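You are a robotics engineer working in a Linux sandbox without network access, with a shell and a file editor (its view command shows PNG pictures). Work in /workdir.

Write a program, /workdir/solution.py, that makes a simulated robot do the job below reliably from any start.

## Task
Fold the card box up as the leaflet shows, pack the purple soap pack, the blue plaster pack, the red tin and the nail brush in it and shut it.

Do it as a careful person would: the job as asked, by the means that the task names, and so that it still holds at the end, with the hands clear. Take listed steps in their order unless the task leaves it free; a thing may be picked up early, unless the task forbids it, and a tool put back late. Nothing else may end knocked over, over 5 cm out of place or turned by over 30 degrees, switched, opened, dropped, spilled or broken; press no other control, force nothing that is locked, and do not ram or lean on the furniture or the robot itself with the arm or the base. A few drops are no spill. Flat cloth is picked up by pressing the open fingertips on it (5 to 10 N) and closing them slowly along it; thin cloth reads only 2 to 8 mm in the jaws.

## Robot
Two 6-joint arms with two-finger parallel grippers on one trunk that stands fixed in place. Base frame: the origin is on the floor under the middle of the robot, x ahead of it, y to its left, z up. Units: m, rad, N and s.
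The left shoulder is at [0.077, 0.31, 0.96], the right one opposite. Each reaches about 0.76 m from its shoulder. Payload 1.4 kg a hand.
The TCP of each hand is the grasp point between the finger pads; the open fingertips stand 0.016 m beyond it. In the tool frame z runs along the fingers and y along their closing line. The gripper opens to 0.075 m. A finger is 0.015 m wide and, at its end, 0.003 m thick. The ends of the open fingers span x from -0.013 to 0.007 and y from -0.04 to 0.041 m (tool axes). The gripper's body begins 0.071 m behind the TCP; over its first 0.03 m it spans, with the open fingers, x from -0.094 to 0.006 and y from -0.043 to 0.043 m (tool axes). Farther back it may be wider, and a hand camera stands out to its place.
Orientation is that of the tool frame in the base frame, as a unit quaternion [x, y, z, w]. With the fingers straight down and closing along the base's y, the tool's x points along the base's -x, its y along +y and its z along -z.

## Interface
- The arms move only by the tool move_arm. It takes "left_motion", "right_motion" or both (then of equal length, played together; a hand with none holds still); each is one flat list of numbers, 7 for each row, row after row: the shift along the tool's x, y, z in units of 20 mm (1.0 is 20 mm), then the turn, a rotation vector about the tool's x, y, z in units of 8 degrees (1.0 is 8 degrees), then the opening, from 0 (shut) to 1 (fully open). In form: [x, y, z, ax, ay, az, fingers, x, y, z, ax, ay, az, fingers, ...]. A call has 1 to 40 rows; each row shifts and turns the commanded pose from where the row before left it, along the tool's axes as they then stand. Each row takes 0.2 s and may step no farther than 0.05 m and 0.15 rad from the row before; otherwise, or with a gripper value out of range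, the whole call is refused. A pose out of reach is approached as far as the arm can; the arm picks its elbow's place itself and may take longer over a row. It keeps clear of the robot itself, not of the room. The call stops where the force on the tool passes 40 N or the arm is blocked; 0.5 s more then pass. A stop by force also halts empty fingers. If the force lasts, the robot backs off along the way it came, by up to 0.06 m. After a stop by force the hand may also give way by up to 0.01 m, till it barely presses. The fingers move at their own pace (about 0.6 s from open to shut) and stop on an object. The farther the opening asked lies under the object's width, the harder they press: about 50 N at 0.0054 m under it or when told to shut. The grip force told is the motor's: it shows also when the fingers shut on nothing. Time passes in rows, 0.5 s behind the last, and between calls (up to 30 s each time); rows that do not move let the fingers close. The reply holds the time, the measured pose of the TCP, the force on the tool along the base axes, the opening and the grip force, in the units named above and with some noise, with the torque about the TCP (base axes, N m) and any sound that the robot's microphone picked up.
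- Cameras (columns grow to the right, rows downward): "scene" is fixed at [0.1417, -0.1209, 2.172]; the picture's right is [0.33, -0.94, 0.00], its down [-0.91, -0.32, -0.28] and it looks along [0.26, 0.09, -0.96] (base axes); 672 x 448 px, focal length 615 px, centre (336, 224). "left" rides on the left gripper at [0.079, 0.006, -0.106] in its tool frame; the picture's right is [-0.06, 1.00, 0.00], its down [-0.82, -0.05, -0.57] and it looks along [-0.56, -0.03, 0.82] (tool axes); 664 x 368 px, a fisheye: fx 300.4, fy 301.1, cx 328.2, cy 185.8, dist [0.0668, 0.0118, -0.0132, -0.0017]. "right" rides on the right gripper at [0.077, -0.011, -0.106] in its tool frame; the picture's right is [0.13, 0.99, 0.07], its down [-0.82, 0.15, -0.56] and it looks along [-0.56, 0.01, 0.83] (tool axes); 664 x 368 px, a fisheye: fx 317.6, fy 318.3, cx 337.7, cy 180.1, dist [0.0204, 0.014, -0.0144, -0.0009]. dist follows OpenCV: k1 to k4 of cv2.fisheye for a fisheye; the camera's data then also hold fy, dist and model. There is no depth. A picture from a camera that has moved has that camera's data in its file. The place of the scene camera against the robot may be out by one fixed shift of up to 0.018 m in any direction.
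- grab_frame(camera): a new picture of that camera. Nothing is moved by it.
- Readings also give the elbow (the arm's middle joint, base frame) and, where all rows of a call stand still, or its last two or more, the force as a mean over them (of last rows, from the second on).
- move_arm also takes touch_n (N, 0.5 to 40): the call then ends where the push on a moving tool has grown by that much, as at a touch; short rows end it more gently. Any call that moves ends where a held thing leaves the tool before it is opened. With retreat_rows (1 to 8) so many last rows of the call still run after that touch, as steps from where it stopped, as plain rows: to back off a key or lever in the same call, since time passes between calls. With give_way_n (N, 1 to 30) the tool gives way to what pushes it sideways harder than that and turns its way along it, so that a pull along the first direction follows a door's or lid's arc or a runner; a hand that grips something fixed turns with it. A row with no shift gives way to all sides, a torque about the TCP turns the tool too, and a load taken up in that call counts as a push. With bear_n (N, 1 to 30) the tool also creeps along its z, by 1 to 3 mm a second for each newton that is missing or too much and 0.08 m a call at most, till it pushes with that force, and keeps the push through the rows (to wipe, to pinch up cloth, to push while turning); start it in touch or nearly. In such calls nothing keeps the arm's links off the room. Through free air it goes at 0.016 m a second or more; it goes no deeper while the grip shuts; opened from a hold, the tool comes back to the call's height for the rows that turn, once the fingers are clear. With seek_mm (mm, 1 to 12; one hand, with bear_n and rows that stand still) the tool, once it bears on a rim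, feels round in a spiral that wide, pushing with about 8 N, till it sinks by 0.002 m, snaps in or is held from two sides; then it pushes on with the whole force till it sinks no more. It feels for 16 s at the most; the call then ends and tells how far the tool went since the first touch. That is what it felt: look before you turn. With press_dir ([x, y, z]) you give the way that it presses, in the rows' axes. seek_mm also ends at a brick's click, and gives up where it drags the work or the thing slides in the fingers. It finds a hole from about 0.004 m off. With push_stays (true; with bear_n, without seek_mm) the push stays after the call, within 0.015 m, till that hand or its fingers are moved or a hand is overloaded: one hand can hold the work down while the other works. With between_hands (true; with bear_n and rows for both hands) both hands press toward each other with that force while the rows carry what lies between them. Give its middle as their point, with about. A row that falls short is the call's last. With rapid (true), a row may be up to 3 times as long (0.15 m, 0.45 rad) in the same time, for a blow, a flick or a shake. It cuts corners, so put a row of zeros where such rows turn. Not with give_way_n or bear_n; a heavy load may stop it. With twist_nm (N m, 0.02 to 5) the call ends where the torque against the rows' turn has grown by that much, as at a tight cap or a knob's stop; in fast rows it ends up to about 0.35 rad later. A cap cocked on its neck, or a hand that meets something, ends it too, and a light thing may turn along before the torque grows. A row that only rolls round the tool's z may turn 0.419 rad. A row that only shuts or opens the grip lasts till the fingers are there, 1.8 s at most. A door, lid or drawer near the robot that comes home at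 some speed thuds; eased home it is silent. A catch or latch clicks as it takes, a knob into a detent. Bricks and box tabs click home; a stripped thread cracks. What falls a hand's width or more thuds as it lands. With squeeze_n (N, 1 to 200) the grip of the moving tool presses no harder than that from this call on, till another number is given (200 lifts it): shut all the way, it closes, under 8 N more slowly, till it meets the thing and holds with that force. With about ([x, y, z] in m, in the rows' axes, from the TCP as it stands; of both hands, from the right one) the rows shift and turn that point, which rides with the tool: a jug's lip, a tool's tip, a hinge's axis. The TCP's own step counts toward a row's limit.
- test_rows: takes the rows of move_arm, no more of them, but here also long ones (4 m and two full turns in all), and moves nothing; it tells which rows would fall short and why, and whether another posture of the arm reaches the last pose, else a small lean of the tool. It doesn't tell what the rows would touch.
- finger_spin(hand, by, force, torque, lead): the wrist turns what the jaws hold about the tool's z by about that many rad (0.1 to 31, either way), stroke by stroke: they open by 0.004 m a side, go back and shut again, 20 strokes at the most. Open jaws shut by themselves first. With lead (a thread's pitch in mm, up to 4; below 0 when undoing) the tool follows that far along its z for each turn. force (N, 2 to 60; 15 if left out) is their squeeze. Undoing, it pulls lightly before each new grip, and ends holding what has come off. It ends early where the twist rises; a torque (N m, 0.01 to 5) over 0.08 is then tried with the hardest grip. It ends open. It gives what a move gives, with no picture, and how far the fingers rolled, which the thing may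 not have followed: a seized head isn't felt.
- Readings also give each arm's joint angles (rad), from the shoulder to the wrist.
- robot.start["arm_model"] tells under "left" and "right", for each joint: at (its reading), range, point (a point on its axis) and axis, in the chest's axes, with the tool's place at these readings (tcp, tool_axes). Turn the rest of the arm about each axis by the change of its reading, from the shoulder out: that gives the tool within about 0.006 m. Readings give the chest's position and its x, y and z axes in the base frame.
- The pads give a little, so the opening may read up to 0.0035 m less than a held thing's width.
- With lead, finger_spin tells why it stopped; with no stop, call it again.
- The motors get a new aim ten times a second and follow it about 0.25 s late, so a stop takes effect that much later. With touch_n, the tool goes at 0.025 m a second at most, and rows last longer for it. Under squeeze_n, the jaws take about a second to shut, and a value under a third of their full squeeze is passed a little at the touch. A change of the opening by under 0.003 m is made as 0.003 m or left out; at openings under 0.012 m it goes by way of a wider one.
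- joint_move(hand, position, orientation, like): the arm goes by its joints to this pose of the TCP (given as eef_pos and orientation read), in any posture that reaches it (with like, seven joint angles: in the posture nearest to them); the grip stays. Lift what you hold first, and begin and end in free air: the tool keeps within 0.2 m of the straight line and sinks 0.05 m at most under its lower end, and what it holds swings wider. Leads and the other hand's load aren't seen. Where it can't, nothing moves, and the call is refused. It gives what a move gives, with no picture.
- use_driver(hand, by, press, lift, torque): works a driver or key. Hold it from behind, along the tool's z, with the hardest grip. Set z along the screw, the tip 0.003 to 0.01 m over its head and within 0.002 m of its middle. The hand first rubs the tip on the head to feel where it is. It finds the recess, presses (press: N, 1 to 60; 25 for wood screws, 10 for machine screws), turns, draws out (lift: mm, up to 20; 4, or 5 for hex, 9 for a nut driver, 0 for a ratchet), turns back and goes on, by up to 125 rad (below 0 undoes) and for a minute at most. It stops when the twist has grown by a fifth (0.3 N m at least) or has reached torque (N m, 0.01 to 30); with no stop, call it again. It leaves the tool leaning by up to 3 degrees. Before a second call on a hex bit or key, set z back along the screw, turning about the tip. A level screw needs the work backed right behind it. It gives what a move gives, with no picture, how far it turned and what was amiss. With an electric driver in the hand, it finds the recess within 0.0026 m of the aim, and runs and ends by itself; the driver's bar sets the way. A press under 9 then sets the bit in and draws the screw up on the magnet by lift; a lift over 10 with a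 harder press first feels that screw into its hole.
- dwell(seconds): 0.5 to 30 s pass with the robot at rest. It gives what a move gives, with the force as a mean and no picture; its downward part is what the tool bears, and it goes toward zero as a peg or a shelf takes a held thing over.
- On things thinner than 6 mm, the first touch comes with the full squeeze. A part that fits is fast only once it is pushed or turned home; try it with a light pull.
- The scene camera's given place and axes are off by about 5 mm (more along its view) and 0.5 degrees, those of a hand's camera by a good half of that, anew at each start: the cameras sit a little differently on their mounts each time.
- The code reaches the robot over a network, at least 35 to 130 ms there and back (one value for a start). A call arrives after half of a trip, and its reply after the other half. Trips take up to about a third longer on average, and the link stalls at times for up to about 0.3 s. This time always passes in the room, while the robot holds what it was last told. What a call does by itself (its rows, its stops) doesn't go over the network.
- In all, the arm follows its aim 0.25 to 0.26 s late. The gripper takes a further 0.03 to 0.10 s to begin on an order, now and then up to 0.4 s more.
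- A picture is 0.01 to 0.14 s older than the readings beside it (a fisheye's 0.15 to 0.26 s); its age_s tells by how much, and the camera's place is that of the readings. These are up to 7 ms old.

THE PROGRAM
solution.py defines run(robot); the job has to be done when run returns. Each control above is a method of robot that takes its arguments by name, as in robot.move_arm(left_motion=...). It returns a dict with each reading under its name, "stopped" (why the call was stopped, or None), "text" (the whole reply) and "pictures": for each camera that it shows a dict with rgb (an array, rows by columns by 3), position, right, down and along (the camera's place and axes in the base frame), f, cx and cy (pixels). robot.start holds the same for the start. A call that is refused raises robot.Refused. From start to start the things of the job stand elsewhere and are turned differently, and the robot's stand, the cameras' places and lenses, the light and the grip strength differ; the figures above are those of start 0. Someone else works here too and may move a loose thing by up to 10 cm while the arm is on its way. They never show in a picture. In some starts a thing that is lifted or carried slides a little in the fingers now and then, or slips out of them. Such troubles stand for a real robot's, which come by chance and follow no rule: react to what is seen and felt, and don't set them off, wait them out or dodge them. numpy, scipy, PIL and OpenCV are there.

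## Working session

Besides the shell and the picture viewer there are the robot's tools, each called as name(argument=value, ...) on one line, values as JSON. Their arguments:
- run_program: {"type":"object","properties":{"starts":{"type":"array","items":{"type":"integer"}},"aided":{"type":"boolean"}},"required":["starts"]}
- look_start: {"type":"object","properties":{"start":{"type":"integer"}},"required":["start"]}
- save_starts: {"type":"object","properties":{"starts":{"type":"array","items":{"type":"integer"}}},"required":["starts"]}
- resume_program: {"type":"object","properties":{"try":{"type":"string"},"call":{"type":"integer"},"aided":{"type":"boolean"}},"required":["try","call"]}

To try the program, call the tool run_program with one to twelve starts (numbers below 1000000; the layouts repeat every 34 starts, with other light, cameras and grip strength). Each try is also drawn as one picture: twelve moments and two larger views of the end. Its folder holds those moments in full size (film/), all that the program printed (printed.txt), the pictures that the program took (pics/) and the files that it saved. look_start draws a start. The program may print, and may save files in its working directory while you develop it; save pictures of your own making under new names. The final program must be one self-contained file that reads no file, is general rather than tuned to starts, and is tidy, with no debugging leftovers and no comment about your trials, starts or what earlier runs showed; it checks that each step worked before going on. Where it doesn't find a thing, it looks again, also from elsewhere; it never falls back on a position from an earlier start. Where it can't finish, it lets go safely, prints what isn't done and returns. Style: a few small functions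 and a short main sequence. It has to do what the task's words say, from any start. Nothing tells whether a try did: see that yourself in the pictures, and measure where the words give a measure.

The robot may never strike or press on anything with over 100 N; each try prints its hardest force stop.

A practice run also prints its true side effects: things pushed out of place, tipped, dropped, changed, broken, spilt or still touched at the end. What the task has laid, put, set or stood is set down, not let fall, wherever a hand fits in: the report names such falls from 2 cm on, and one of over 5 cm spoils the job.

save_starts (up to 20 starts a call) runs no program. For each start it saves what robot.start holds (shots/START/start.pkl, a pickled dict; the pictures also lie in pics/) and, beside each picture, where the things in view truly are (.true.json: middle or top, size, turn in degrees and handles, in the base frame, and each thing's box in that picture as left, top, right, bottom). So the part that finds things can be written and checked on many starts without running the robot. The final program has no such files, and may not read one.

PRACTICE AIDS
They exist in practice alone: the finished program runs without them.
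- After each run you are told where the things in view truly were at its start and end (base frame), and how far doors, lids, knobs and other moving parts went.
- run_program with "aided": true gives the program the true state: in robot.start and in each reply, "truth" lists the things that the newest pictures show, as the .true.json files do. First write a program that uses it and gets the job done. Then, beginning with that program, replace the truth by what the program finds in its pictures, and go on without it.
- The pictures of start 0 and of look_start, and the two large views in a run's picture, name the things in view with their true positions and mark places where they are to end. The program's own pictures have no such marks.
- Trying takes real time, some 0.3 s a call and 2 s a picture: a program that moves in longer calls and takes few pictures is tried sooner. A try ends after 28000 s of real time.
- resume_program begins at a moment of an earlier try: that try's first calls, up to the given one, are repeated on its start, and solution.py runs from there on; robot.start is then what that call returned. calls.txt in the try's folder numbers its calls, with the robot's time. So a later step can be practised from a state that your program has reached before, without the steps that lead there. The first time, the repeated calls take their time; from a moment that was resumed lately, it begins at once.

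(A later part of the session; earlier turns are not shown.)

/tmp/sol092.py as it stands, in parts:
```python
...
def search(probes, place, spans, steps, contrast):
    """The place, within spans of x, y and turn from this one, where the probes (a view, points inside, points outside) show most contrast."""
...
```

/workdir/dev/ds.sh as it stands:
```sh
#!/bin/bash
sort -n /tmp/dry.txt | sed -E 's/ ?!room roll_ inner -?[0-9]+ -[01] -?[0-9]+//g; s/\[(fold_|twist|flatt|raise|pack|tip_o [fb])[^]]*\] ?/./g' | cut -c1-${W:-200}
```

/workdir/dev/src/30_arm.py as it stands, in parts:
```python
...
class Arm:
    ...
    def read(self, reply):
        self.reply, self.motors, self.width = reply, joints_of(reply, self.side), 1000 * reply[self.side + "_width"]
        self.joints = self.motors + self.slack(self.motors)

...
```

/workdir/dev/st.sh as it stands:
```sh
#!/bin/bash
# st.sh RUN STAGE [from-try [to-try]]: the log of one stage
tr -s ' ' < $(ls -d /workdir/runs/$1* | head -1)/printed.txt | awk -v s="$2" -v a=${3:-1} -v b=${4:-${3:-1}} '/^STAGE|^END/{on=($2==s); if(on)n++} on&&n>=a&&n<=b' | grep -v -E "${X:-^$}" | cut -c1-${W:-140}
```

run_program(starts=[102,112,131,160,116,119], aided=true)

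```text
start 102: the program ran to its end; ended at 1864 s after 790 calls; force stops 0; side effects: none; picture: runs/095_start102/film.png
truly, at the start (base frame, m): card box middle [0.513, -0.048, 0.739], turned 149.0 degrees; purple soap pack middle [0.472, 0.4, 0.749], turned -174.0 degrees; card box inside top [0.512, -0.05, 0.74], turned 149.0 degrees; blue plaster pack middle [0.566, -0.459, 0.747], turned 21.0 degrees; red tin middle [0.585, -0.35, 0.748], turned 84.0 degrees; nail brush middle [0.613, 0.372, 0.749], turned 67.0 degrees; card box right side middle [0.408, 0.015, 0.739], turned to 0.0 degrees (shut 90.0, open 0.0); card box right front ear middle [0.463, 0.107, 0.739], turned to -0.0 degrees (shut 90.0, open 0.0); card box right back ear middle [0.354, -0.077, 0.739], turned to 0.0 degrees (shut 90.0, open 0.0); card box lid flap middle [0.356, -0.311, 0.739], turned to 0.0 degrees (shut 90.0, open 0.0); card box front wall middle [0.568, 0.044, 0.739], turned to -0.0 degrees (shut 90.0, open 0.0); card box wall top middle [0.583, 0.069, 0.739], turned to -0.0 degrees (shut 90.0, open 0.0); card box inner wall middle [0.597, 0.093, 0.739], turned to -0.0 degrees (shut 90.0, open 0.0); card box right lid wing middle [0.308, -0.173, 0.739], turned to 0.0 degrees (shut 90.0, open 0.0); card box back wall middle [0.458, -0.14, 0.739], turned to -0.0 degrees (shut 90.0, open 0.0); card box lid middle [0.406, -0.228, 0.739], turned to -0.0 degrees (shut 90.0, open 0.0)
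truly, at the end (base frame, m): card box inside top [0.436, 0.057, 0.74], turned -176.0 degrees; card box wall top middle [0.43, 0.137, 0.79], turned to 82.4 degrees (shut 90.0, open 0.0); card box front wall middle [0.429, 0.14, 0.764], turned to 89.5 degrees (shut 90.0, open 0.0); card box inner wall middle [0.43, 0.133, 0.765], turned to 96.7 degrees (shut 90.0, open 0.0)
truly, parts that move: card box right side turns from 90 (shut) to 0 (open) degrees: 0 at the start, 0 to 142 on the way, 91.4 at the end; card box right front ear turns from 90 (shut) to 0 (open) degrees: -0 at the start, -12.3 to 153.2 on the way, 89.6 at the end; card box right back ear turns from 90 (shut) to 0 (open) degrees: 0 at the start, -12.6 to 147.1 on the way, 89.5 at the end; card box lid flap turns from 90 (shut) to 0 (open) degrees: 0 at the start, 0 to 109.3 on the way, 85.1 at the end; card box front wall turns from 90 (shut) to 0 (open) degrees: -0 at the start, -0 to 89.9 on the way, 89.5 at the end; card box wall top turns from 90 (shut) to 0 (open) degrees: -0 at the start, -0 to 96.5 on the way, 82.4 at the end; card box inner wall turns from 90 (shut) to 0 (open) degrees: -0 at the start, -0.2 to 108.3 on the way, 96.7 at the end; card box right lid wing turns from 90 (shut) to 0 (open) degrees: 0 at the start, 0 to 172 on the way, 103.4 at the end

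start 112: the program ran to its end; ended at 1674 s after 764 calls; force stops 5, the hardest at 40 N; side effects: none; picture: runs/095_start112/film.png
truly, at the start (base frame, m): card box middle [0.409, -0.084, 0.747], turned -14.0 degrees; purple soap pack middle [0.583, -0.408, 0.758], turned -152.0 degrees; card box inside top [0.409, -0.082, 0.749], turned -14.0 degrees; blue plaster pack middle [0.674, 0.03, 0.755], turned -112.0 degrees; red tin middle [0.41, -0.442, 0.755], turned 3.0 degrees; nail brush middle [0.627, 0.281, 0.758], turned -150.0 degrees; card box wall top middle [0.377, -0.216, 0.747], turned to -0.0 degrees (shut 90.0, open 0.0); card box front wall middle [0.384, -0.188, 0.747], turned to -0.0 degrees (shut 90.0, open 0.0); card box inner wall middle [0.37, -0.243, 0.747], turned to -0.0 degrees (shut 90.0, open 0.0); card box left front ear middle [0.265, -0.159, 0.747], turned to -0.0 degrees (shut 90.0, open 0.0); card box left side middle [0.29, -0.055, 0.747], turned to 0.0 degrees (shut 90.0, open 0.0); card box right front ear middle [0.502, -0.217, 0.747], turned to -0.0 degrees (shut 90.0, open 0.0); card box right side middle [0.528, -0.112, 0.747], turned to 0.0 degrees (shut 90.0, open 0.0); card box back wall middle [0.434, 0.021, 0.747], turned to -0.0 degrees (shut 90.0, open 0.0); card box left back ear middle [0.316, 0.049, 0.747], turned to 0.0 degrees (shut 90.0, open 0.0); card box left lid wing middle [0.351, 0.149, 0.747], turned to 0.0 degrees (shut 90.0, open 0.0)
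truly, at the end (base frame, m): card box middle [0.47, 0.024, 0.747], turned -10.0 degrees; purple soap pack middle [0.583, -0.408, 0.758], turned -152.0 degrees; card box inside top [0.471, 0.026, 0.749], turned -10.0 degrees; blue plaster pack middle [0.493, -0.506, 0.755], turned -178.0 degrees; red tin middle [0.41, -0.442, 0.755], turned 3.0 degrees; nail brush middle [0.535, 0.455, 0.758], turned 179.0 degrees; card box left lid wing middle [0.4, 0.252, 0.759], turned to 35.7 degrees (shut 90.0, open 0.0); card box lid flap middle [0.522, 0.327, 0.748], turned to 0.0 degrees (shut 90.0, open 0.0); card box lid middle [0.505, 0.231, 0.748], turned to -0.0 degrees (shut 90.0, open 0.0)
truly, parts that move: card box wall top turns from 90 (shut) to 0 (open) degrees: -0 at the start, -0 to 99.2 on the way, 71.7 at the end; card box front wall turns from 90 (shut) to 0 (open) degrees: -0 at the start, -0 to 90.9 on the way, 89.8 at the end; card box inner wall turns from 90 (shut) to 0 (open) degrees: -0 at the start, -0 to 118 on the way, 107.1 at the end; card box left front ear turns from 90 (shut) to 0 (open) degrees: -0 at the start, -37.4 to 141.3 on the way, 89.6 at the end; card box left side turns from 90 (shut) to 0 (open) degrees: 0 at the start, 0 to 150.4 on the way, 90.1 at the end; card box right front ear turns from 90 (shut) to 0 (open) degrees: -0 at the start, -6.7 to 140 on the way, 89.9 at the end; card box right side turns from 90 (shut) to 0 (open) degrees: 0 at the start, 0 to 139.3 on the way, 88.4 at the end; card box back wall turns from 90 (shut) to 0 (open) degrees: -0 at the start, -1.5 to 2.6 on the way, 0 at the end

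start 131: the program ran to its end; ended at 2212 s after 942 calls; force stops 0; side effects: none; picture: runs/095_start131/film.png
truly, at the start (base frame, m): card box middle [0.495, -0.173, 0.742], turned -30.0 degrees; purple soap pack middle [0.627, -0.5, 0.752], turned 27.0 degrees; card box inside top [0.496, -0.172, 0.743], turned -30.0 degrees; blue plaster pack middle [0.509, 0.226, 0.751], turned 51.0 degrees; red tin middle [0.466, -0.493, 0.751], turned -31.0 degrees; nail brush middle [0.747, 0.191, 0.751], turned 2.0 degrees; card box left front ear middle [0.336, -0.207, 0.742], turned to -0.0 degrees (shut 90.0, open 0.0); card box wall top middle [0.428, -0.292, 0.742], turned to -0.0 degrees (shut 90.0, open 0.0); card box inner wall middle [0.414, -0.317, 0.742], turned to -0.0 degrees (shut 90.0, open 0.0); card box front wall middle [0.442, -0.267, 0.742], turned to -0.0 degrees (shut 90.0, open 0.0); card box left side middle [0.389, -0.113, 0.742], turned to 0.0 degrees (shut 90.0, open 0.0); card box right front ear middle [0.548, -0.327, 0.742], turned to -0.0 degrees (shut 90.0, open 0.0); card box left back ear middle [0.441, -0.02, 0.742], turned to 0.0 degrees (shut 90.0, open 0.0); card box back wall middle [0.548, -0.08, 0.742], turned to -0.0 degrees (shut 90.0, open 0.0); card box right side middle [0.601, -0.234, 0.742], turned to 0.0 degrees (shut 90.0, open 0.0); card box right back ear middle [0.654, -0.141, 0.742], turned to 0.0 degrees (shut 90.0, open 0.0)
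truly, at the end (base frame, m): card box middle [0.394, -0.366, 0.742], turned 5.0 degrees; purple soap pack middle [0.348, -0.397, 0.755], turned 96.0 degrees; card box inside top [0.393, -0.364, 0.743], turned 5.0 degrees; blue plaster pack middle [0.421, -0.393, 0.754], turned -176.0 degrees; red tin middle [0.433, -0.325, 0.754], turned -96.0 degrees; nail brush middle [0.352, -0.319, 0.754], turned 5.0 degrees; card box wall top middle [0.401, -0.444, 0.794], turned to 80.2 degrees (shut 90.0, open 0.0); card box left lid wing middle [0.286, -0.255, 0.862], turned to 74.9 degrees (shut 90.0, open 0.0); card box lid flap middle [0.38, -0.224, 0.938], turned to 72.6 degrees (shut 90.0, open 0.0); card box left side middle [0.297, -0.375, 0.768], turned to 88.6 degrees (shut 90.0, open 0.0); card box inner wall middle [0.4, -0.44, 0.769], turned to 98.9 degrees (shut 90.0, open 0.0); card box front wall middle [0.401, -0.447, 0.768], turned to 89.5 degrees (shut 90.0, open 0.0); card box lid middle [0.381, -0.229, 0.853], turned to 26.1 degrees (shut 90.0, open 0.0); card box left back ear middle [0.318, -0.295, 0.768], turned to 91.1 degrees (shut 90.0, open 0.0); card box right lid wing middle [0.474, -0.238, 0.862], turned to 89.8 degrees (shut 90.0, open 0.0); card box right side middle [0.49, -0.357, 0.768], turned to 88.7 degrees (shut 90.0, open 0.0)
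truly, parts that move: card box left front ear turns from 90 (shut) to 0 (open) degrees: -0 at the start, -24.9 to 145 on the way, 89.9 at the end; card box wall top turns from 90 (shut) to 0 (open) degrees: -0 at the start, -0 to 94 on the way, 80.2 at the end; card box inner wall turns from 90 (shut) to 0 (open) degrees: -0 at the start, -0.1 to 108 on the way, 98.9 at the end; card box front wall turns from 90 (shut) to 0 (open) degrees: -0 at the start, -0 to 90.5 on the way, 89.5 at the end; card box left side turns from 90 (shut) to 0 (open) degrees: 0 at the start, 0 to 145.1 on the way, 88.6 at the end; card box right front ear turns from 90 (shut) to 0 (open) degrees: -0 at the start, -6.3 to 150.7 on the way, 89.6 at the end; card box left back ear turns from 90 (shut) to 0 (open) degrees: 0 at the start, -24.8 to 152.9 on the way, 91.1 at the end; card box back wall turns from 90 (shut) to 0 (open) degrees: -0 at the start, -1.7 to 90.6 on the way, 47.4 at the end

start 160: the program ran to its end; ended at 1754 s after 870 calls; force stops 5, the hardest at 40 N; side effects: none; picture: runs/095_start160/film.png
truly, at the start (base frame, m): card box middle [0.476, -0.07, 0.739], turned -14.0 degrees; purple soap pack middle [0.378, -0.401, 0.749], turned -57.0 degrees; card box inside top [0.477, -0.068, 0.741], turned -14.0 degrees; blue plaster pack middle [0.72, 0.234, 0.747], turned 165.0 degrees; red tin middle [0.374, -0.516, 0.747], turned -87.0 degrees; nail brush middle [0.675, 0.044, 0.749], turned 73.0 degrees; card box inner wall middle [0.435, -0.229, 0.739], turned to -0.0 degrees (shut 90.0, open 0.0); card box left side middle [0.358, -0.04, 0.739], turned to 0.0 degrees (shut 90.0, open 0.0); card box wall top middle [0.442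, -0.202, 0.739], turned to -0.0 degrees (shut 90.0, open 0.0); card box left back ear middle [0.384, 0.064, 0.739], turned to 0.0 degrees (shut 90.0, open 0.0); card box left front ear middle [0.331, -0.144, 0.739], turned to -0.0 degrees (shut 90.0, open 0.0); card box front wall middle [0.45, -0.174, 0.739], turned to -0.0 degrees (shut 90.0, open 0.0); card box left lid wing middle [0.421, 0.164, 0.739], turned to 0.0 degrees (shut 90.0, open 0.0); card box right front ear middle [0.568, -0.204, 0.739], turned to -0.0 degrees (shut 90.0, open 0.0); card box back wall middle [0.503, 0.034, 0.739], turned to -0.0 degrees (shut 90.0, open 0.0); card box lid middle [0.528, 0.133, 0.739], turned to 0.0 degrees (shut 90.0, open 0.0)
truly, at the end (base frame, m): card box middle [0.396, 0.037, 0.739], turned -2.0 degrees; purple soap pack middle [0.378, -0.401, 0.749], turned -57.0 degrees; card box inside top [0.396, 0.038, 0.741], turned -2.0 degrees; blue plaster pack middle [0.51, 0.468, 0.747], turned -180.0 degrees; red tin middle [0.374, -0.516, 0.747], turned -87.0 degrees; nail brush middle [0.537, -0.452, 0.749], turned 7.0 degrees; card box lid flap middle [0.409, 0.343, 0.739], turned to 0.7 degrees (shut 90.0, open 0.0); card box left lid wing middle [0.299, 0.253, 0.753], turned to 44.8 degrees (shut 90.0, open 0.0); card box lid middle [0.405, 0.246, 0.739], turned to 0.0 degrees (shut 90.0, open 0.0); card box right lid wing middle [0.516, 0.244, 0.739], turned to 0.1 degrees (shut 90.0, open 0.0); card box left back ear middle [0.331, 0.119, 0.765], turned to 86.0 degrees (shut 90.0, open 0.0)
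truly, parts that move: card box inner wall turns from 90 (shut) to 0 (open) degrees: -0 at the start, -2.6 to 102.3 on the way, 98.3 at the end; card box left side turns from 90 (shut) to 0 (open) degrees: 0 at the start, 0 to 144.8 on the way, 88.8 at the end; card box wall top turns from 90 (shut) to 0 (open) degrees: -0 at the start, -0 to 96.8 on the way, 80.8 at the end; card box left back ear turns from 90 (shut) to 0 (open) degrees: 0 at the start, -24 to 149.8 on the way, 86 at the end; card box left front ear turns from 90 (shut) to 0 (open) degrees: -0 at the start, -24.1 to 152.1 on the way, 89.6 at the end; card box front wall turns from 90 (shut) to 0 (open) degrees: -0 at the start, -0 to 90.5 on the way, 89.5 at the end; card box left lid wing turns from 90 (shut) to 0 (open) degrees: 0 at the start, 0 to 45.1 on the way, 44.8 at the end; card box right front ear turns from 90 (shut) to 0 (open) degrees: -0 at the start, -5.4 to 142.2 on the way, 89.6 at the end

start 116: the program ran to its end; ended at 1850 s after 760 calls; force stops 0; side effects: none; picture: runs/095_start116/film.png
truly, at the start (base frame, m): card box middle [0.348, -0.016, 0.737], turned -3.0 degrees; purple soap pack middle [0.505, 0.333, 0.748], turned -51.0 degrees; card box inside top [0.349, -0.015, 0.739], turned -3.0 degrees; blue plaster pack middle [0.387, -0.366, 0.746], turned -117.0 degrees; red tin middle [0.283, 0.428, 0.745], turned -69.0 degrees; nail brush middle [0.584, -0.419, 0.748], turned 43.0 degrees; card box back wall middle [0.354, 0.091, 0.737], turned to -0.0 degrees (shut 90.0, open 0.0); card box left back ear middle [0.232, 0.096, 0.737], turned to 0.0 degrees (shut 90.0, open 0.0); card box lid middle [0.359, 0.193, 0.737], turned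 to 0.0 degrees (shut 90.0, open 0.0); card box left lid wing middle [0.247, 0.202, 0.737], turned to 0.0 degrees (shut 90.0, open 0.0); card box left side middle [0.226, -0.01, 0.737], turned to 0.0 degrees (shut 90.0, open 0.0); card box right back ear middle [0.476, 0.084, 0.737], turned to 0.0 degrees (shut 90.0, open 0.0); card box wall top middle [0.342, -0.152, 0.737], turned to -0.0 degrees (shut 90.0, open 0.0); card box front wall middle [0.343, -0.123, 0.737], turned to -0.0 degrees (shut 90.0, open 0.0); card box right lid wing middle [0.47, 0.191, 0.737], turned to 0.0 degrees (shut 90.0, open 0.0); card box inner wall middle [0.34, -0.181, 0.737], turned to -0.0 degrees (shut 90.0, open 0.0)
truly, at the end (base frame, m): card box inside top [0.422, -0.065, 0.739], turned 9.0 degrees; card box wall top middle [0.435, -0.144, 0.789], turned to 81.7 degrees (shut 90.0, open 0.0); card box front wall middle [0.435, -0.147, 0.763], turned to 89.5 degrees (shut 90.0, open 0.0); card box inner wall middle [0.434, -0.14, 0.764], turned to 97.4 degrees (shut 90.0, open 0.0); card box lid flap middle [0.433, -0.136, 0.761], turned to 85.0 degrees (shut 90.0, open 0.0)
truly, parts that move: card box back wall turns from 90 (shut) to 0 (open) degrees: -0 at the start, -1.7 to 90.5 on the way, 87.7 at the end; card box left back ear turns from 90 (shut) to 0 (open) degrees: 0 at the start, -27.9 to 149.6 on the way, 90.1 at the end; card box lid turns from 90 (shut) to 0 (open) degrees: 0 at the start, -1.7 to 94.7 on the way, 94.7 at the end; card box left lid wing turns from 90 (shut) to 0 (open) degrees: 0 at the start, 0 to 156 on the way, 93.5 at the end; card box left side turns from 90 (shut) to 0 (open) degrees: 0 at the start, 0 to 146.7 on the way, 91.1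 at the end; card box right back ear turns from 90 (shut) to 0 (open) degrees: 0 at the start, -6.8 to 151.1 on the way, 90.1 at the end; card box wall top turns from 90 (shut) to 0 (open) degrees: -0 at the start, -0 to 95.9 on the way, 81.7 at the end; card box front wall turns from 90 (shut) to 0 (open) degrees: -0 at the start, -0 to 89.9 on the way, 89.5 at the end

start 119: the program ran to its end; ended at 526 s after 274 calls; force stops 0; side effects: none; picture: runs/095_start119/film.png
truly, at the start (base frame, m): card box middle [0.479, -0.245, 0.735], turned 16.0 degrees; purple soap pack middle [0.292, -0.458, 0.744], turned 59.0 degrees; card box inside top [0.479, -0.244, 0.736], turned 16.0 degrees; blue plaster pack middle [0.421, 0.318, 0.743], turned -138.0 degrees; red tin middle [0.651, 0.074, 0.743], turned -138.0 degrees; nail brush middle [0.453, -0.594, 0.745], turned -113.0 degrees; card box left front ear middle [0.391, -0.382, 0.735], turned to -0.0 degrees (shut 90.0, open 0.0); card box left side middle [0.362, -0.279, 0.735], turned to 0.0 degrees (shut 90.0, open 0.0); card box front wall middle [0.509, -0.348, 0.735], turned to -0.0 degrees (shut 90.0, open 0.0); card box wall top middle [0.517, -0.376, 0.735], turned to -0.0 degrees (shut 90.0, open 0.0); card box inner wall middle [0.524, -0.403, 0.735], turned to -0.0 degrees (shut 90.0, open 0.0); card box left back ear middle [0.333, -0.176, 0.735], turned to 0.0 degrees (shut 90.0, open 0.0); card box back wall middle [0.45, -0.142, 0.735], turned to -0.0 degrees (shut 90.0, open 0.0); card box left lid wing middle [0.314, -0.071, 0.735], turned to 0.0 degrees (shut 90.0, open 0.0); card box right front ear middle [0.626, -0.315, 0.735], turned to -0.0 degrees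 (shut 90.0, open 0.0); card box right side middle [0.597, -0.212, 0.735], turned to 0.0 degrees (shut 90.0, open 0.0)
truly, at the end (base frame, m): card box middle [0.479, -0.245, 0.735], turned 16.0 degrees; purple soap pack middle [0.292, -0.458, 0.744], turned 59.0 degrees; card box inside top [0.479, -0.244, 0.736], turned 16.0 degrees; blue plaster pack middle [0.421, 0.318, 0.743], turned -138.0 degrees; red tin middle [0.651, 0.074, 0.743], turned -138.0 degrees; nail brush middle [0.453, -0.594, 0.745], turned -113.0 degrees; card box left front ear middle [0.391, -0.382, 0.735], turned to -0.0 degrees (shut 90.0, open 0.0); card box left side middle [0.362, -0.279, 0.735], turned to 0.0 degrees (shut 90.0, open 0.0); card box inner wall middle [0.524, -0.403, 0.735], turned to -0.0 degrees (shut 90.0, open 0.0); card box wall top middle [0.517, -0.376, 0.735], turned to -0.0 degrees (shut 90.0, open 0.0); card box front wall middle [0.509, -0.348, 0.735], turned to -0.0 degrees (shut 90.0, open 0.0); card box left back ear middle [0.333, -0.176, 0.735], turned to 0.0 degrees (shut 90.0, open 0.0)
truly, parts that move: card box left front ear turns from 90 (shut) to 0 (open) degrees: -0 at the start, -0 to -0 on the way, -0 at the end; card box left side turns from 90 (shut) to 0 (open) degrees: 0 at the start, 0 to 0 on the way, 0 at the end; card box front wall turns from 90 (shut) to 0 (open) degrees: -0 at the start, -0 to -0 on the way, -0 at the end; card box wall top turns from 90 (shut) to 0 (open) degrees: -0 at the start, -0 to -0 on the way, -0 at the end; card box inner wall turns from 90 (shut) to 0 (open) degrees: -0 at the start, -0 to -0 on the way, -0 at the end; card box left back ear turns from 90 (shut) to 0 (open) degrees: 0 at the start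, 0 to 0 on the way, 0 at the end; card box back wall turns from 90 (shut) to 0 (open) degrees: -0 at the start, -0 to -0 on the way, -0 at the end; card box left lid wing turns from 90 (shut) to 0 (open) degrees: 0 at the start, 0 to 0 on the way, 0 at the end
```

```bash
cd /workdir/dev; ./py sum.py | sed -E 's/stopped in row ([0-9]+) \((left|right) hand\): the force on the tool passed[^>!]*/FORCE \2/g'; ./ds.sh | grep -E "FAIL|CRASH|room"; wc -l /tmp/dry.txt
```

```text
== 095_start102
 2#93s 3#184s [#210 0,1/-0.1 s-=83(112) 1s] 4#226 6#257 7#280s 8#317s 9#355T(-11,-13,2) AGAIN(fold_ear e--=75)#378 12#401 13#421 14#437s 15#510s [#542 2,11/-0.5 3s] 16#542 17#565 18#588 19#611s 20#654 21#681T(-1,0,0) 22#707 23#722 <#734 right hand : row 1 (row 1: can't take that pose from this posture; short by 0.0 m)> 24#736 25#751
END t1864 #790 box=436,59/-176 fr=90 ri=82 in=97 ba=88 li=95 fl=85 s+=91 w+=103 e++=90 e+-=90 s-=89 w-=103 e-+=91 e--=90
== 095_start160
 2#93aass !no hand gets there! AGAIN(raise_side )#199ss AGAIN(raise_side )#266ss 3#371s [#397 0,-1/0.2 s+=82(111) 1s] 4#413 6#444s 7#481 8#505 9#528s 12#565 13#583 14#599 <#649 right hand : row 1 (row 1: can't take that pose from this posture; short by 0.0 m)> AGAIN(roll_front in=102)#672 [#743 2,-4/-0.2 in=118(98) e+-=84(90) e--=84(90) 2s] AGAIN(roll_front in=98)#743 [#755 1,-3/0.1 in=119(98) 1s] <#757 FORCE right> !FORCE right! [#769 2,-4/0.5 ri=73(81) in=125(98) e+-=84(90) e--=84(90) 4s] AGAIN(roll_front in=98)#769 [#781 1,-3/0.3 ri=72(81) in=125(98) 1s] <#783 FORCE right> !FORCE right! [#795 1,-4/0.1 ri=70(81) in=128(98) e+-=84(90) e--=84(90) 5s] AGAIN(roll_front in=98)#795 [#807 1,-3/0.2 ri=70(81) in=127(98) 1s] <#808 FORCE right> !FORCE right! [#820 0,-5/-0.1 ri=67(81) in=131(98) e+-=84(90) e--=84(90) 4s] AGAIN(roll_front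 in=98)#820 <#833 FORCE right> AGAIN(roll_front in=98)#845 [#857 1,-3/0.2 ri=67(81) in=129(98) e+-=85(90) 1s] <#858 FORCE right> [#870 1,-5/-0.2 ri=65(81) in=132(98) e+-=84(90) e--=83(90) 4s] AGAIN(roll_front in=98)#870 !could not lock the front wall!
END t1754 #870 box=396,37/-2 fr=90 ri=81 in=98 fl=1 s+=89 e++=90 e+-=90 s-=89 w-=45 e-+=86 e--=90
== 095_start131
 2#92asas 3#245sa [#285 -6,-2/-1.1 s+=92(112) 1s] 4#302 6#333s 7#370s 8#407 9#430s 12#469 13#487 14#503 15#568a 16#600s 17#637s 18#674 19#697 20#724s [#769 -1,-1/0.6 w-=93(79) 2s] 21#769 22#782 23#796 24#810 25#824 [#847 -16,-2/1.1 li=57(40) fl=59(68) e++=86(93) e-+=86(93) 1s] [#872 1,87/-0.2 ba=83(42) li=14(19) fl=88(65) e++=86(91) w-=81(74)] AGAIN(shut )#872 !the box has moved! AGAIN(shut )#884 [#906 7,-1/-0.2 li=55(38) fl=65(116) 1s] [#926 0,-1/-0.4 ba=42(47) li=33(26) fl=87(73) w+=102(90) 3s] AGAIN(shut )#926 !no hand gets there! AGAIN(shut )#930 AGAIN(shut )#934 AGAIN(shut )#938 AGAIN(shut )#942 !could not tuck the lid in!
END t2212 #942 box=394,-366/5 fr=90 ri=80 in=99 ba=47 li=26 fl=73 s+=89 w+=90 e++=91 e+-=90 s-=89 w-=75 e-+=91 e--=90
== 095_start119
 !the hands' cameras don't agree on the blank!
END t525 #274 box=479,-245/16
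== 095_start116
 2#93a 3#165s [#191 -3,-1/-0.0 s+=85(111) 1s] 4#207 6#238s 7#275 8#299s 9#336as 12#387 13#405 14#421 15#478s 16#510 18#533s 19#570 20#596 AGAIN(flatten w-=69)#627 21#652 22#679 23#693 24#707 25#721
END t1850 #760 box=422,-67/9 fr=90 ri=82 in=97 ba=88 li=95 fl=85 s+=89 w+=103 e++=90 e+-=90 s-=91 w-=94 e-+=90 e--=90
== 095_start112
 2#93aas AGAIN(raise_side s+=24)#226 <#247 FORCE right> !FORCE right! AGAIN(raise_side s+=55)#259 3#276s [#302 -2,-1/0.1 s+=85(112) 1s] 4#318 6#349s 7#386 8#409 9#432s 12#469 13#487 14#503 !out of the left hand's reach! AGAIN(roll_front in=109)#544 <#557 FORCE right> !FORCE right! AGAIN(roll_front in=108)#569 <#582 FORCE right> AGAIN(roll_front in=108)#594 <#608 FORCE right> !FORCE right! AGAIN(roll_front in=107)#620 [#666 -3,-6/0.0 fr=93(53) ri=82(52) in=97(58) 1s] !the box has moved! [#676 -3,0/0.0 ri=30(53) in=82(58) e--=77(87) 7s] AGAIN(roll_front in=58)#676 [#714 -2,-1/-0.2 ri=82(62) in=97(118) 1s] AGAIN(roll_front in=107)#739 <#752 FORCE right> !FORCE right! [#764 -2,-1/0.4 ri=86(72) in=101(107) e+-=85(90) e-+=0(91) 3s] AGAIN(roll_front in=107)#764 !could not lock the front wall!
END t1674 #764 box=470,24/-10 fr=90 ri=72 in=107 s+=88 e++=92 e+-=90 s-=90 w-=36 e-+=91 e--=90
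8 26s .(plas) [tip_o s+>500,60/154] !room tip_o s+ 49 -2 9 .......
34 /tmp/dry.txt
```

```bash
cd /workdir/dev; X="travel|lift" W=150 ./st.sh 095_start160 14 1 2
```

```text
STAGE 14 roll_front in t1306 #599 box=432,-13/5 fr=34 ri=54 in=2 s+=81 e++=90 e+-=84 s-=86 w-=45 e-+=89 e--=89
 chose roll_front r 20 -1 sc14 pin 0,30,2 0s
 look #604 moved 0,0/0 z737.7 err 1,-3/0.3 1s
 press #605 |l -1,34,12 e-1,4,-1 F1,-2,-1 w2.1
 press #606 box=433,-13/5 |l 2,33,6 e2,3,4 F1,-5,-16 w1.8
 look #611 moved -2,-2/-0 z739.5 err -1,-4/0.3 1s
 roll_front #612 |r -4,-174,42 e-4,2,-3 F0,-1,1 w49.7
 roll_front #613 box=433,-14/5 fr=36 |r -4,-139,40 e-4,2,-5 F0,-1,0 w55.6
 roll_front #614 fr=71 ri=60 e+-=85 |r -5,-92,50 e-5,0,-8 F0,0,1 w55.6
 roll_front #615 fr=81 ri=67 in=3 e+-=91 |r -3,-75,50 e-3,-1,-6 F0,1,-2 w55.6
 roll_front #616 fr=86 ri=81 in=8 s+=86 e+-=102 s-=87 e--=95 |r -3,-69,37 e-3,4,2 F1,1,-7 w56.0
 insist #617 fr=83 ri=90 s+=88 e+-=97 s-=88 e--=91 |r -2,-72,35 e-2,1,0 F1,-1,-5 w56.0
 roll_front #618 fr=80 ri=87 in=23 s+=91 e+-=94 s-=90 e--=89 |r -3,-69,35 e-3,2,3 F2,2,-11 w39.5
 roll_front #619 fr=85 ri=75 in=59 s+=90 e+-=89 |r -3,-69,30 e-3,4,3 F1,-1,-6 w30.1
 >> #620 stopped in row 1 (right hand): the held thing left the tool; the commanded pose is now the measured one
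 insist #621 fr=86 ri=79 in=55 |l 4,34,4 e3,2,5 F1,-5,-17 w1.8
 insist #622 in=54 |r -2,-71,29 e-2,2,2 F1,-2,-6 w30.1
 insist #622 |r -2,-71,29 e-2,2,2 F1,-2,-6 w30.1
 >> #623 stopped in row 3 (right hand): the held thing left the tool; the commanded pose is now the measured one
 roll_front #624 fr=88 ri=92 in=58 s+=89 e+-=90 s-=89 e--=90 |l 4,34,4 e2,1,4 F1,-4,-16 w1.8
 roll_front #625 |r -2,-70,27 e-2,3,3 F1,0,-4 w22.0
 roll_front #625 |r -2,-70,27 e-2,3,3 F1,0,-4 w22.0
 insist #626 |r -2,-71,26 e-2,3,2 F1,-1,-5 w22.0
 roll_front #627 in=54 |r -4,-68,27 e-2,4,1 F0,2,-2 w24.1
 roll_front #628 fr=90 ri=96 in=61 s+=90 e+-=91 s-=90 e--=92 |r 0,-67,13 e0,5,6 F1,2,-6 w24.1
 insist #629 e--=91 |r 0,-67,13 e0,6,6 F1,2,-7 w24.1
 insist #630 e+-=90 |r 0,-66,12 e0,6,5 F1,2,-9 w24.1
 insist #631 ri=97 |r 0,-66,11 e0,6,4 F1,2,-10 w24.1
 insist #632 |r 0,-66,11 e0,6,4 F1,2,-11 w24.5
 insist #633 |r 1,-66,11 e1,7,4 F1,2,-12 w24.5
 insist #634 e--=90 |r 1,-66,11 e1,7,4 F1,2,-13 w24.5
 insist #635 |r 1,-66,10 e1,7,3 F1,2,-14 w24.5
 insist #636 |r 1,-66,10 e1,7,3 F1,2,-15 w24.8
 roll_front #637 |r 0,-66,10 e-1,0,0 F0,0,0 w24.8
 roll_front #638 fr=89 ri=85 in=79 s+=89 s-=89 |r 0,-70,10 e0,9,6 F1,-1,-6 w19.6
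 look #645 ri=80 in=88 moved 2,2/-0 z736.4 err 0,-1/0.1 in=97(88) 1s
 press #646 ri=78 in=90 |l -67,-87,67 e1,0,0 F0,0,0 w2.1
 press #647 in=92 |l -67,-87,57 e1,0,2 F0,0,-4 w1.8
 seat_tabs #648 ri=77 |l -66,-88,58 e2,-1,3 F0,0,-9 w1.0
 >> #649 right hand out of reach, approached as far as the arm can: row 1 (row 1: the arm can't take that pose from this posture; short by 0.0 m and 0
 grip #650 ri=76 in=94 |r -1,-72,14 e0,0,0 F1,-1,-7 w15.7
 seat_tabs #651 |l -66,-89,58 e2,-2,4 F0,0,-13 w0.7
 grip #652 in=95 |r -1,-73,14 e0,-1,0 F1,0,-7 w15.4
 seat_tabs #653 ri=75 in=96 |l -66,-89,58 e2,-1,4 F0,0,-13 w0.7
 grip #654 ri=74 |r -1,-73,14 e0,-1,0 F1,0,-7 w14.7
 seat_tabs #655 in=97 |l -67,-89,58 e1,-2,4 F0,1,-17 w0.3
 grip #656 |r -1,-73,14 e0,-1,0 F1,0,-7 w14.7
 seat_tabs #657 in=98 |l -67,-89,58 e1,-2,4 F0,1,-17 w0.3
 grip #658 |r -1,-73,14 e0,-1,0 F1,0,-7 w14.3
 seat_tabs #659 ri=73 in=99 |l -69,-87,54 e-1,0,0 F0,0,-21 w0.3
 grip #660 |r -1,-73,14 e0,-1,0 F1,0,-7 w14.3
 seat_tabs #661 |l -69,-87,54 e-1,0,0 F0,0,-21 w0.3
 grip #662 box=433,-15/6 ri=74 in=98 ba=-1 |r -1,-74,14 e0,-1,0 F1,0,-7 w16.4
 seat_tabs #663 box=431,-11/5 fr=90 ri=77 in=102 ba=0 |l -95,-48,105 e-1,1,-2 F0,1,0 w2.1
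 release #665 |r -1,-72,15 e0,1,1 F1,0,-8 w16.1
 release #666 box=431,-9/5 |r -29,-82,84 e-3,-6,0 F-6,-1,2 w74.5
 look #672 moved -2,4/-0 z738.3 in~100 s+~89 s-~90 e+-~84 e--~84 err 0,-3/0.2 e+-=84(90) e--=84(90) 2s
STAGE 14 roll_front in t1415 #672 box=431,-9/5 fr=90 ri=77 in=102 s+=89 e++=90 e+-=90 s-=89 w-=45 e-+=89 e--=90
 chose roll_front r 20 -1 sc11 pin 0,30,2 0s
 look #677 moved -1,-1/0 z738.1 err -1,-3/0.4 e+-=84(90) e--=84(90) 1s
 press #678 |l -5,30,12 e-5,0,-1 F0,2,3 w2.1
 press #679 |l -4,28,6 e-4,-2,5 F0,-1,-11 w1.8
 look #684 moved 0,0/-0 z738.7 err 0,-3/0.1 e--=84(90) 1s
 roll_front #685 |r -3,-134,19 e-3,-10,23 F8,12,-9 w49.0
 roll_front #686 in=100 |r 16,-114,22 e16,-25,25 F8,19,-13 w53.9
 roll_front #687 ri=79 |r 16,-111,22 e16,-15,24 F4,12,-10 w54.2
 roll_front #688 |r 18,-106,19 e18,-12,19 F3,9,-10 w54.2
 roll_front #689 e--=91 |r 17,-104,25 e17,-31,-10 F-1,6,-4 w54.2
 insist #690 |r 17,-104,25 e17,-31,-10 F-2,8,-4 w53.9
 insist #691 |r 17,-104,25 e17,-31,-10 F-1,9,-4 w53.9
 >> #692 heard: click, click
 roll_front #692 ri=80 |r 12,-98,23 e12,-27,-8 F-1,5,-5 w38.1
 insist #693 |r 12,-98,23 e12,-28,-9 F-1,6,-5 w38.1
 insist #694 |r 13,-98,23 e13,-27,-8 F-1,7,-5 w37.8
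 roll_front #695 in=99 e--=90 |r 10,-96,23 e10,-24,-4 F-1,4,-6 w30.1
 insist #696 |r 9,-95,23 e9,-23,-4 F-1,5,-4 w30.1
 insist #697 |r 9,-96,23 e9,-23,-4 F-1,6,-4 w30.1
 roll_front #698 e--=91 |r 7,-94,25 e7,-20,1 F-1,4,-2 w23.1
 insist #699 |r 7,-94,25 e7,-20,1 F-1,5,-2 w23.1
 insist #700 |r 8,-94,25 e8,-20,1 F-1,7,-2 w23.1
 roll_front #701 |r 8,-95,25 e-1,0,-1 F0,2,0 w23.4
 roll_front #702 |r 9,-99,23 e9,-26,16 F1,7,-8 w22.7
 insist #703 |r 9,-100,22 e9,-27,15 F0,7,-9 w22.7
 insist #704 |r 9,-100,22 e9,-28,15 F1,7,-11 w22.4
 insist #705 |r 9,-101,21 e9,-28,14 F0,7,-12 w22.7
 insist #706 |r 8,-102,19 e8,-29,12 F0,7,-13 w22.4
 insist #707 |r 8,-103,17 e8,-30,10 F0,7,-14 w22.4
 insist #708 |r 8,-104,16 e8,-32,9 F0,7,-14 w22.4
 insist #709 |r 8,-104,14 e8,-32,7 F-1,7,-15 w22.4
 insist #710 |r 6,-106,11 e6,-34,4 F-1,7,-15 w22.4
 roll_front #711 e--=90 |r 6,-112,11 e-1,-6,-1 F0,1,0 w23.4
 roll_front #712 |r 2,-97,5 e2,-19,1 F-1,3,-3 w0.0
 look #718 moved -2,13/-1 z738.1 err -1,-3/0.1 1s
 press #719 |l 72,-85,60 e-2,3,-4 F0,-1,0 w2.1
 press #720 box=429,3/3 |l 74,-88,52 e0,0,1 F0,0,-4 w1.8
 seat_tabs #721 ba=-1 |l 74,-88,53 e0,0,1 F0,0,-9 w1.4
 grip #722 box=430,4/2 |r -4,-106,0 e-8,-15,-5 F0,2,-1 w12.6
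 seat_tabs #723 box=430,4/2t1 |l 73,-88,53 e-1,0,1 F0,-1,-13 w1.0
 grip #724 |r -4,-106,0 e-8,-15,-5 F0,2,-1 w12.6
 seat_tabs #725 |l 73,-88,53 e-1,0,1 F0,-1,-13 w1.0
 grip #726 |r -4,-101,-1 e-8,-10,-5 F0,1,0 w0.0
 seat_tabs #727 |l 74,-89,54 e0,-1,3 F0,0,-17 w0.7
 grip #728 box=431,4/2t2 |r -4,-108,0 e-8,-17,-5 F0,2,-1 w12.6
 seat_tabs #729 |l 74,-89,54 e0,-1,2 F0,0,-17 w0.7
 grip #730 |r -5,-104,-1 e-8,-13,-5 F0,1,0 w0.0
 seat_tabs #731 box=431,4/2t5 |l 73,-92,53 e-1,-3,1 F0,1,-20 w0.3
 grip #732 box=432,5/1t7 ba=-2 |r -4,-110,0 e-8,-19,-5 F0,2,-1 w12.6
 seat_tabs #733 |l 74,-92,52 e0,-4,1 F0,1,-21 w0.3
 grip #734 |r -4,-111,0 e-8,-19,-5 F0,3,-1 w15.0
 seat_tabs #735 box=433,3/0 ba=0 |l 75,-51,112 e1,0,-4 F-1,1,0 w2.1
 release #737 |r -4,-111,0 e-8,-19,-5 F0,3,-1 w15.0
 release #738 box=431,36/-2 fl=1 |r -21,-95,73 e1,-3,-2 F-1,0,1 w74.5
 look #743 moved 7,32/-6 z738.2 in~118 s+~90 s-~89 e+-~84 e--~84 BAD err 2,-4/-0.2 in=118(98) e+-=84(90) e--=84(90) 2s
```

```bash
cd /workdir/dev; X="travel|lift" W=150 ./st.sh 095_start112 14 1
```

```text
STAGE 14 roll_front in t1219 #503 box=413,-54/-7 fr=32 ri=58 in=1 s+=81 e++=92 e+-=83 s-=88 w-=36 e-+=91 e--=84
 chose roll_front r 20 -1 sc14 pin 0,30,2 0s
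 look #508 moved 2,0/0 z746.0 err 0,-2/0.1 ri=63(58) 1s
 press #509 |l -3,32,9 e-3,2,-5 F0,0,0 w1.6
 press #510 box=413,-56/-7 |l 0,29,8 e0,-1,6 F1,-3,-13 w1.3
 look #515 moved -1,-4/0 z747.2 err -2,-4/0.1 1s
 roll_front #516 box=414,-56/-7 |r -4,-176,41 e-4,-1,-2 F1,1,-1 w49.9
 roll_front #517 |r -3,-142,40 e-3,-1,-3 F0,1,-1 w55.9
 roll_front #518 box=414,-57/-7 fr=66 ri=69 in=2 e+-=84 s-=87 e--=87 |r -3,-92,50 e-3,-3,-5 F0,3,-2 w55.9
 roll_front #519 fr=72 ri=79 in=4 s+=80 e+-=87 e--=88 |r 0,-73,52 e0,-1,-2 F0,2,-3 w55.9
 roll_front #520 fr=75 ri=92 in=8 s+=88 e+-=97 s-=88 e--=89 |r 0,-68,40 e0,5,5 F1,0,-6 w56.2
 insist #521 ri=94 s+=89 e+-=96 s-=89 e--=88 |r 1,-69,39 e1,4,4 F1,-1,-6 w56.4
 insist #522 e--=89 |r 2,-70,39 e2,3,4 F1,-2,-6 w56.4
 roll_front #523 fr=77 ri=67 in=52 s+=91 e+-=95 s-=90 |r 1,-69,36 e1,1,5 F2,4,-15 w39.0
 >> #524 stopped in row 4 (right hand): the held thing left the tool; the commanded pose is now the measured one
 roll_front #525 box=414,-58/-7 fr=87 ri=72 in=76 s+=90 e+-=89 |l 2,31,7 e1,-3,7 F0,-3,-15 w1.3
 roll_front #526 in=78 e--=90 |r 1,-73,25 e1,0,-2 F-1,-2,-1 w29.9
 roll_front #526 |r 1,-73,25 e1,0,-2 F-1,-2,-1 w29.9
 roll_front #527 box=414,-59/-7 fr=88 ri=75 in=83 e+-=90 |r 1,-73,24 e1,1,0 F0,0,1 w21.3
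 roll_front #528 ri=76 in=77 |r 0,-70,25 e-1,3,1 F0,1,1 w23.9
 roll_front #529 fr=89 ri=83 in=80 s+=89 |r 1,-70,4 e1,3,-3 F-1,1,-1 w23.9
 roll_front #530 |r 1,-70,4 e-1,0,-1 F0,0,0 w23.9
 roll_front #531 fr=90 ri=71 in=110 s+=88 |r 1,-76,4 e1,2,0 F0,0,-4 w8.6
lock the front wall: out of the left hand's reach
 withdraw #533 |l -1,31,74 e-2,0,-1 F0,0,1 w21.3
 withdraw #534 in=109 |l -8,68,158 e5,-3,15 F0,1,2 w74.9
 withdraw #535 ri=70 |r 1,-80,4 e0,-2,0 F0,0,0 w28.6
 withdraw #536 |r -22,-81,83 e0,-3,-2 F0,0,1 w74.9
 look #544 moved 0,1/-0 z748.0 fr~90 ri~87 in~100 s+~90 e++~89 e+-~87 s-~89 w-~34 e-+~90 e--~87 err -2,-1/-0.0 ri=87(70) in=100(109) 3s
```

```bash
cd /workdir/dev; cat > /tmp/ck.py <<'E'
import glob,re,pickle,os
for d in sorted(glob.glob('/workdir/runs/08[4-9]*')+glob.glob('/workdir/runs/09*')):
    L=open(d+'/printed.txt').read().split('\n')
    for i,l in enumerate(L):
        if 'click' in l and '>>' in l:
            j=max((k for k in range(i) if L[k].strip().startswith('roll_front')),default=0);n=int(re.search(r'#(\d+)',l)[1])
            try: log=pickle.load(open(d+'/log.pkl','rb'));nm=[x['name'] for x in log if 'click' in x['r'].get('heard','')]
            except Exception: nm=''
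            print(os.path.basename(d),l.split('heard:')[-1],nm if nm!=['move_arm'] else '',' '.join(w for w in L[j].split()[2:] if w[:2] in('ri','in') or w[0]=='w'),'|',''.join(x.split()[0][0] for x in L[j+1:i+2] if x.strip() and x.split()[0] not in('>>','travel','lift')),re.findall(r'F\S+ w\S+',L[i+1]))
E
./py /tmp/ck.py; python3 - <<'E'
import pickle
log=pickle.load(open('/workdir/runs/095_start116/log.pkl','rb'))
print([k for k in next(l for l in log if l['name']=='grab_frame')['r']],[k for k in next(l for l in log if l['name']=='dwell')['r']][:30])
E
```

```text
085_start107  click, click  ri=71 in=109 w8.8 | lppsg ['F0,0,2 w12.7']
087_start111  click, click  ri=71 in=110 w8.4 | lppsgsg ['F0,0,-1 w12.4']
090_start103  click, click  ri=71 in=110 w8.6 | lppsg ['F0,0,-2 w12.5']
090_start104  click, click  ri=70 in=110 w8.6 | lppsgs ['F0,0,-13 w1.2']
090_start110  click, click  ri=71 in=109 w8.6 | lppsg ['F0,0,-2 w12.7']
091_start109  click, click  ri=71 in=109 w8.5 | lppsg ['F0,0,0 w12.5']
091_start112  click, click  ri=71 in=109 w8.6 | lppsg ['F0,0,-1 w12.5']
091_start114  click, click  ri=71 in=109 w8.8 | lppsg ['F0,0,-2 w12.8']
091_start117  click, click  ri=71 in=109 w8.6 | lppsg ['F0,0,-2 w12.8']
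091_start126  click, click  ri=71 in=109 w8.7 | lppsgs ['F0,1,-13 w0.8']
092_start113  click, click  ri=72 in=108 w8.7 | lppsg ['F2,0,-7 w12.6']
092_start115  click, click  ri=72 in=109 w9.0 | lppsg ['F0,0,-2 w12.7']
092_start128  click, click  ri=71 in=109 w8.6 | lppsg ['F0,0,-3 w13.8']
092_start131  click, click  ri=80 in=87 w17.6 | lppsg ['F0,0,-3 w12.8']
095_start102  click, click  ri=80 in=87 w17.8 | lppsg ['F-1,0,-3 w12.8']
095_start116  click, click  ri=70 in=105 w12.2 | lppsg ['F0,0,-2 w12.9']
095_start131  click, click  ri=71 in=103 w13.0 | lppsgsgsgs ['F0,0,-17 w0.0']
095_start160  click, click  w54.2 | iir ['F-1,5,-5 w38.1']
['stopped', 'text', 'taken', 'truth', 'pictures'] ['stopped', 'text', 'time_s', 'left_eef_pos', 'left_orientation', 'left_wrist_force', 'left_mean force', 'left_moment', 'left_width', 'left_grasp_force', 'left_joint angles', 'left_elbow', 'right_eef_pos', 'right_orientation', 'right_wrist_force', 'right_mean force', 'right_moment', 'right_width', 'right_grasp_force', 'right_joint angles', 'right_elbow', 'chest position', 'chest axes', 'truth', 'pictures']
```

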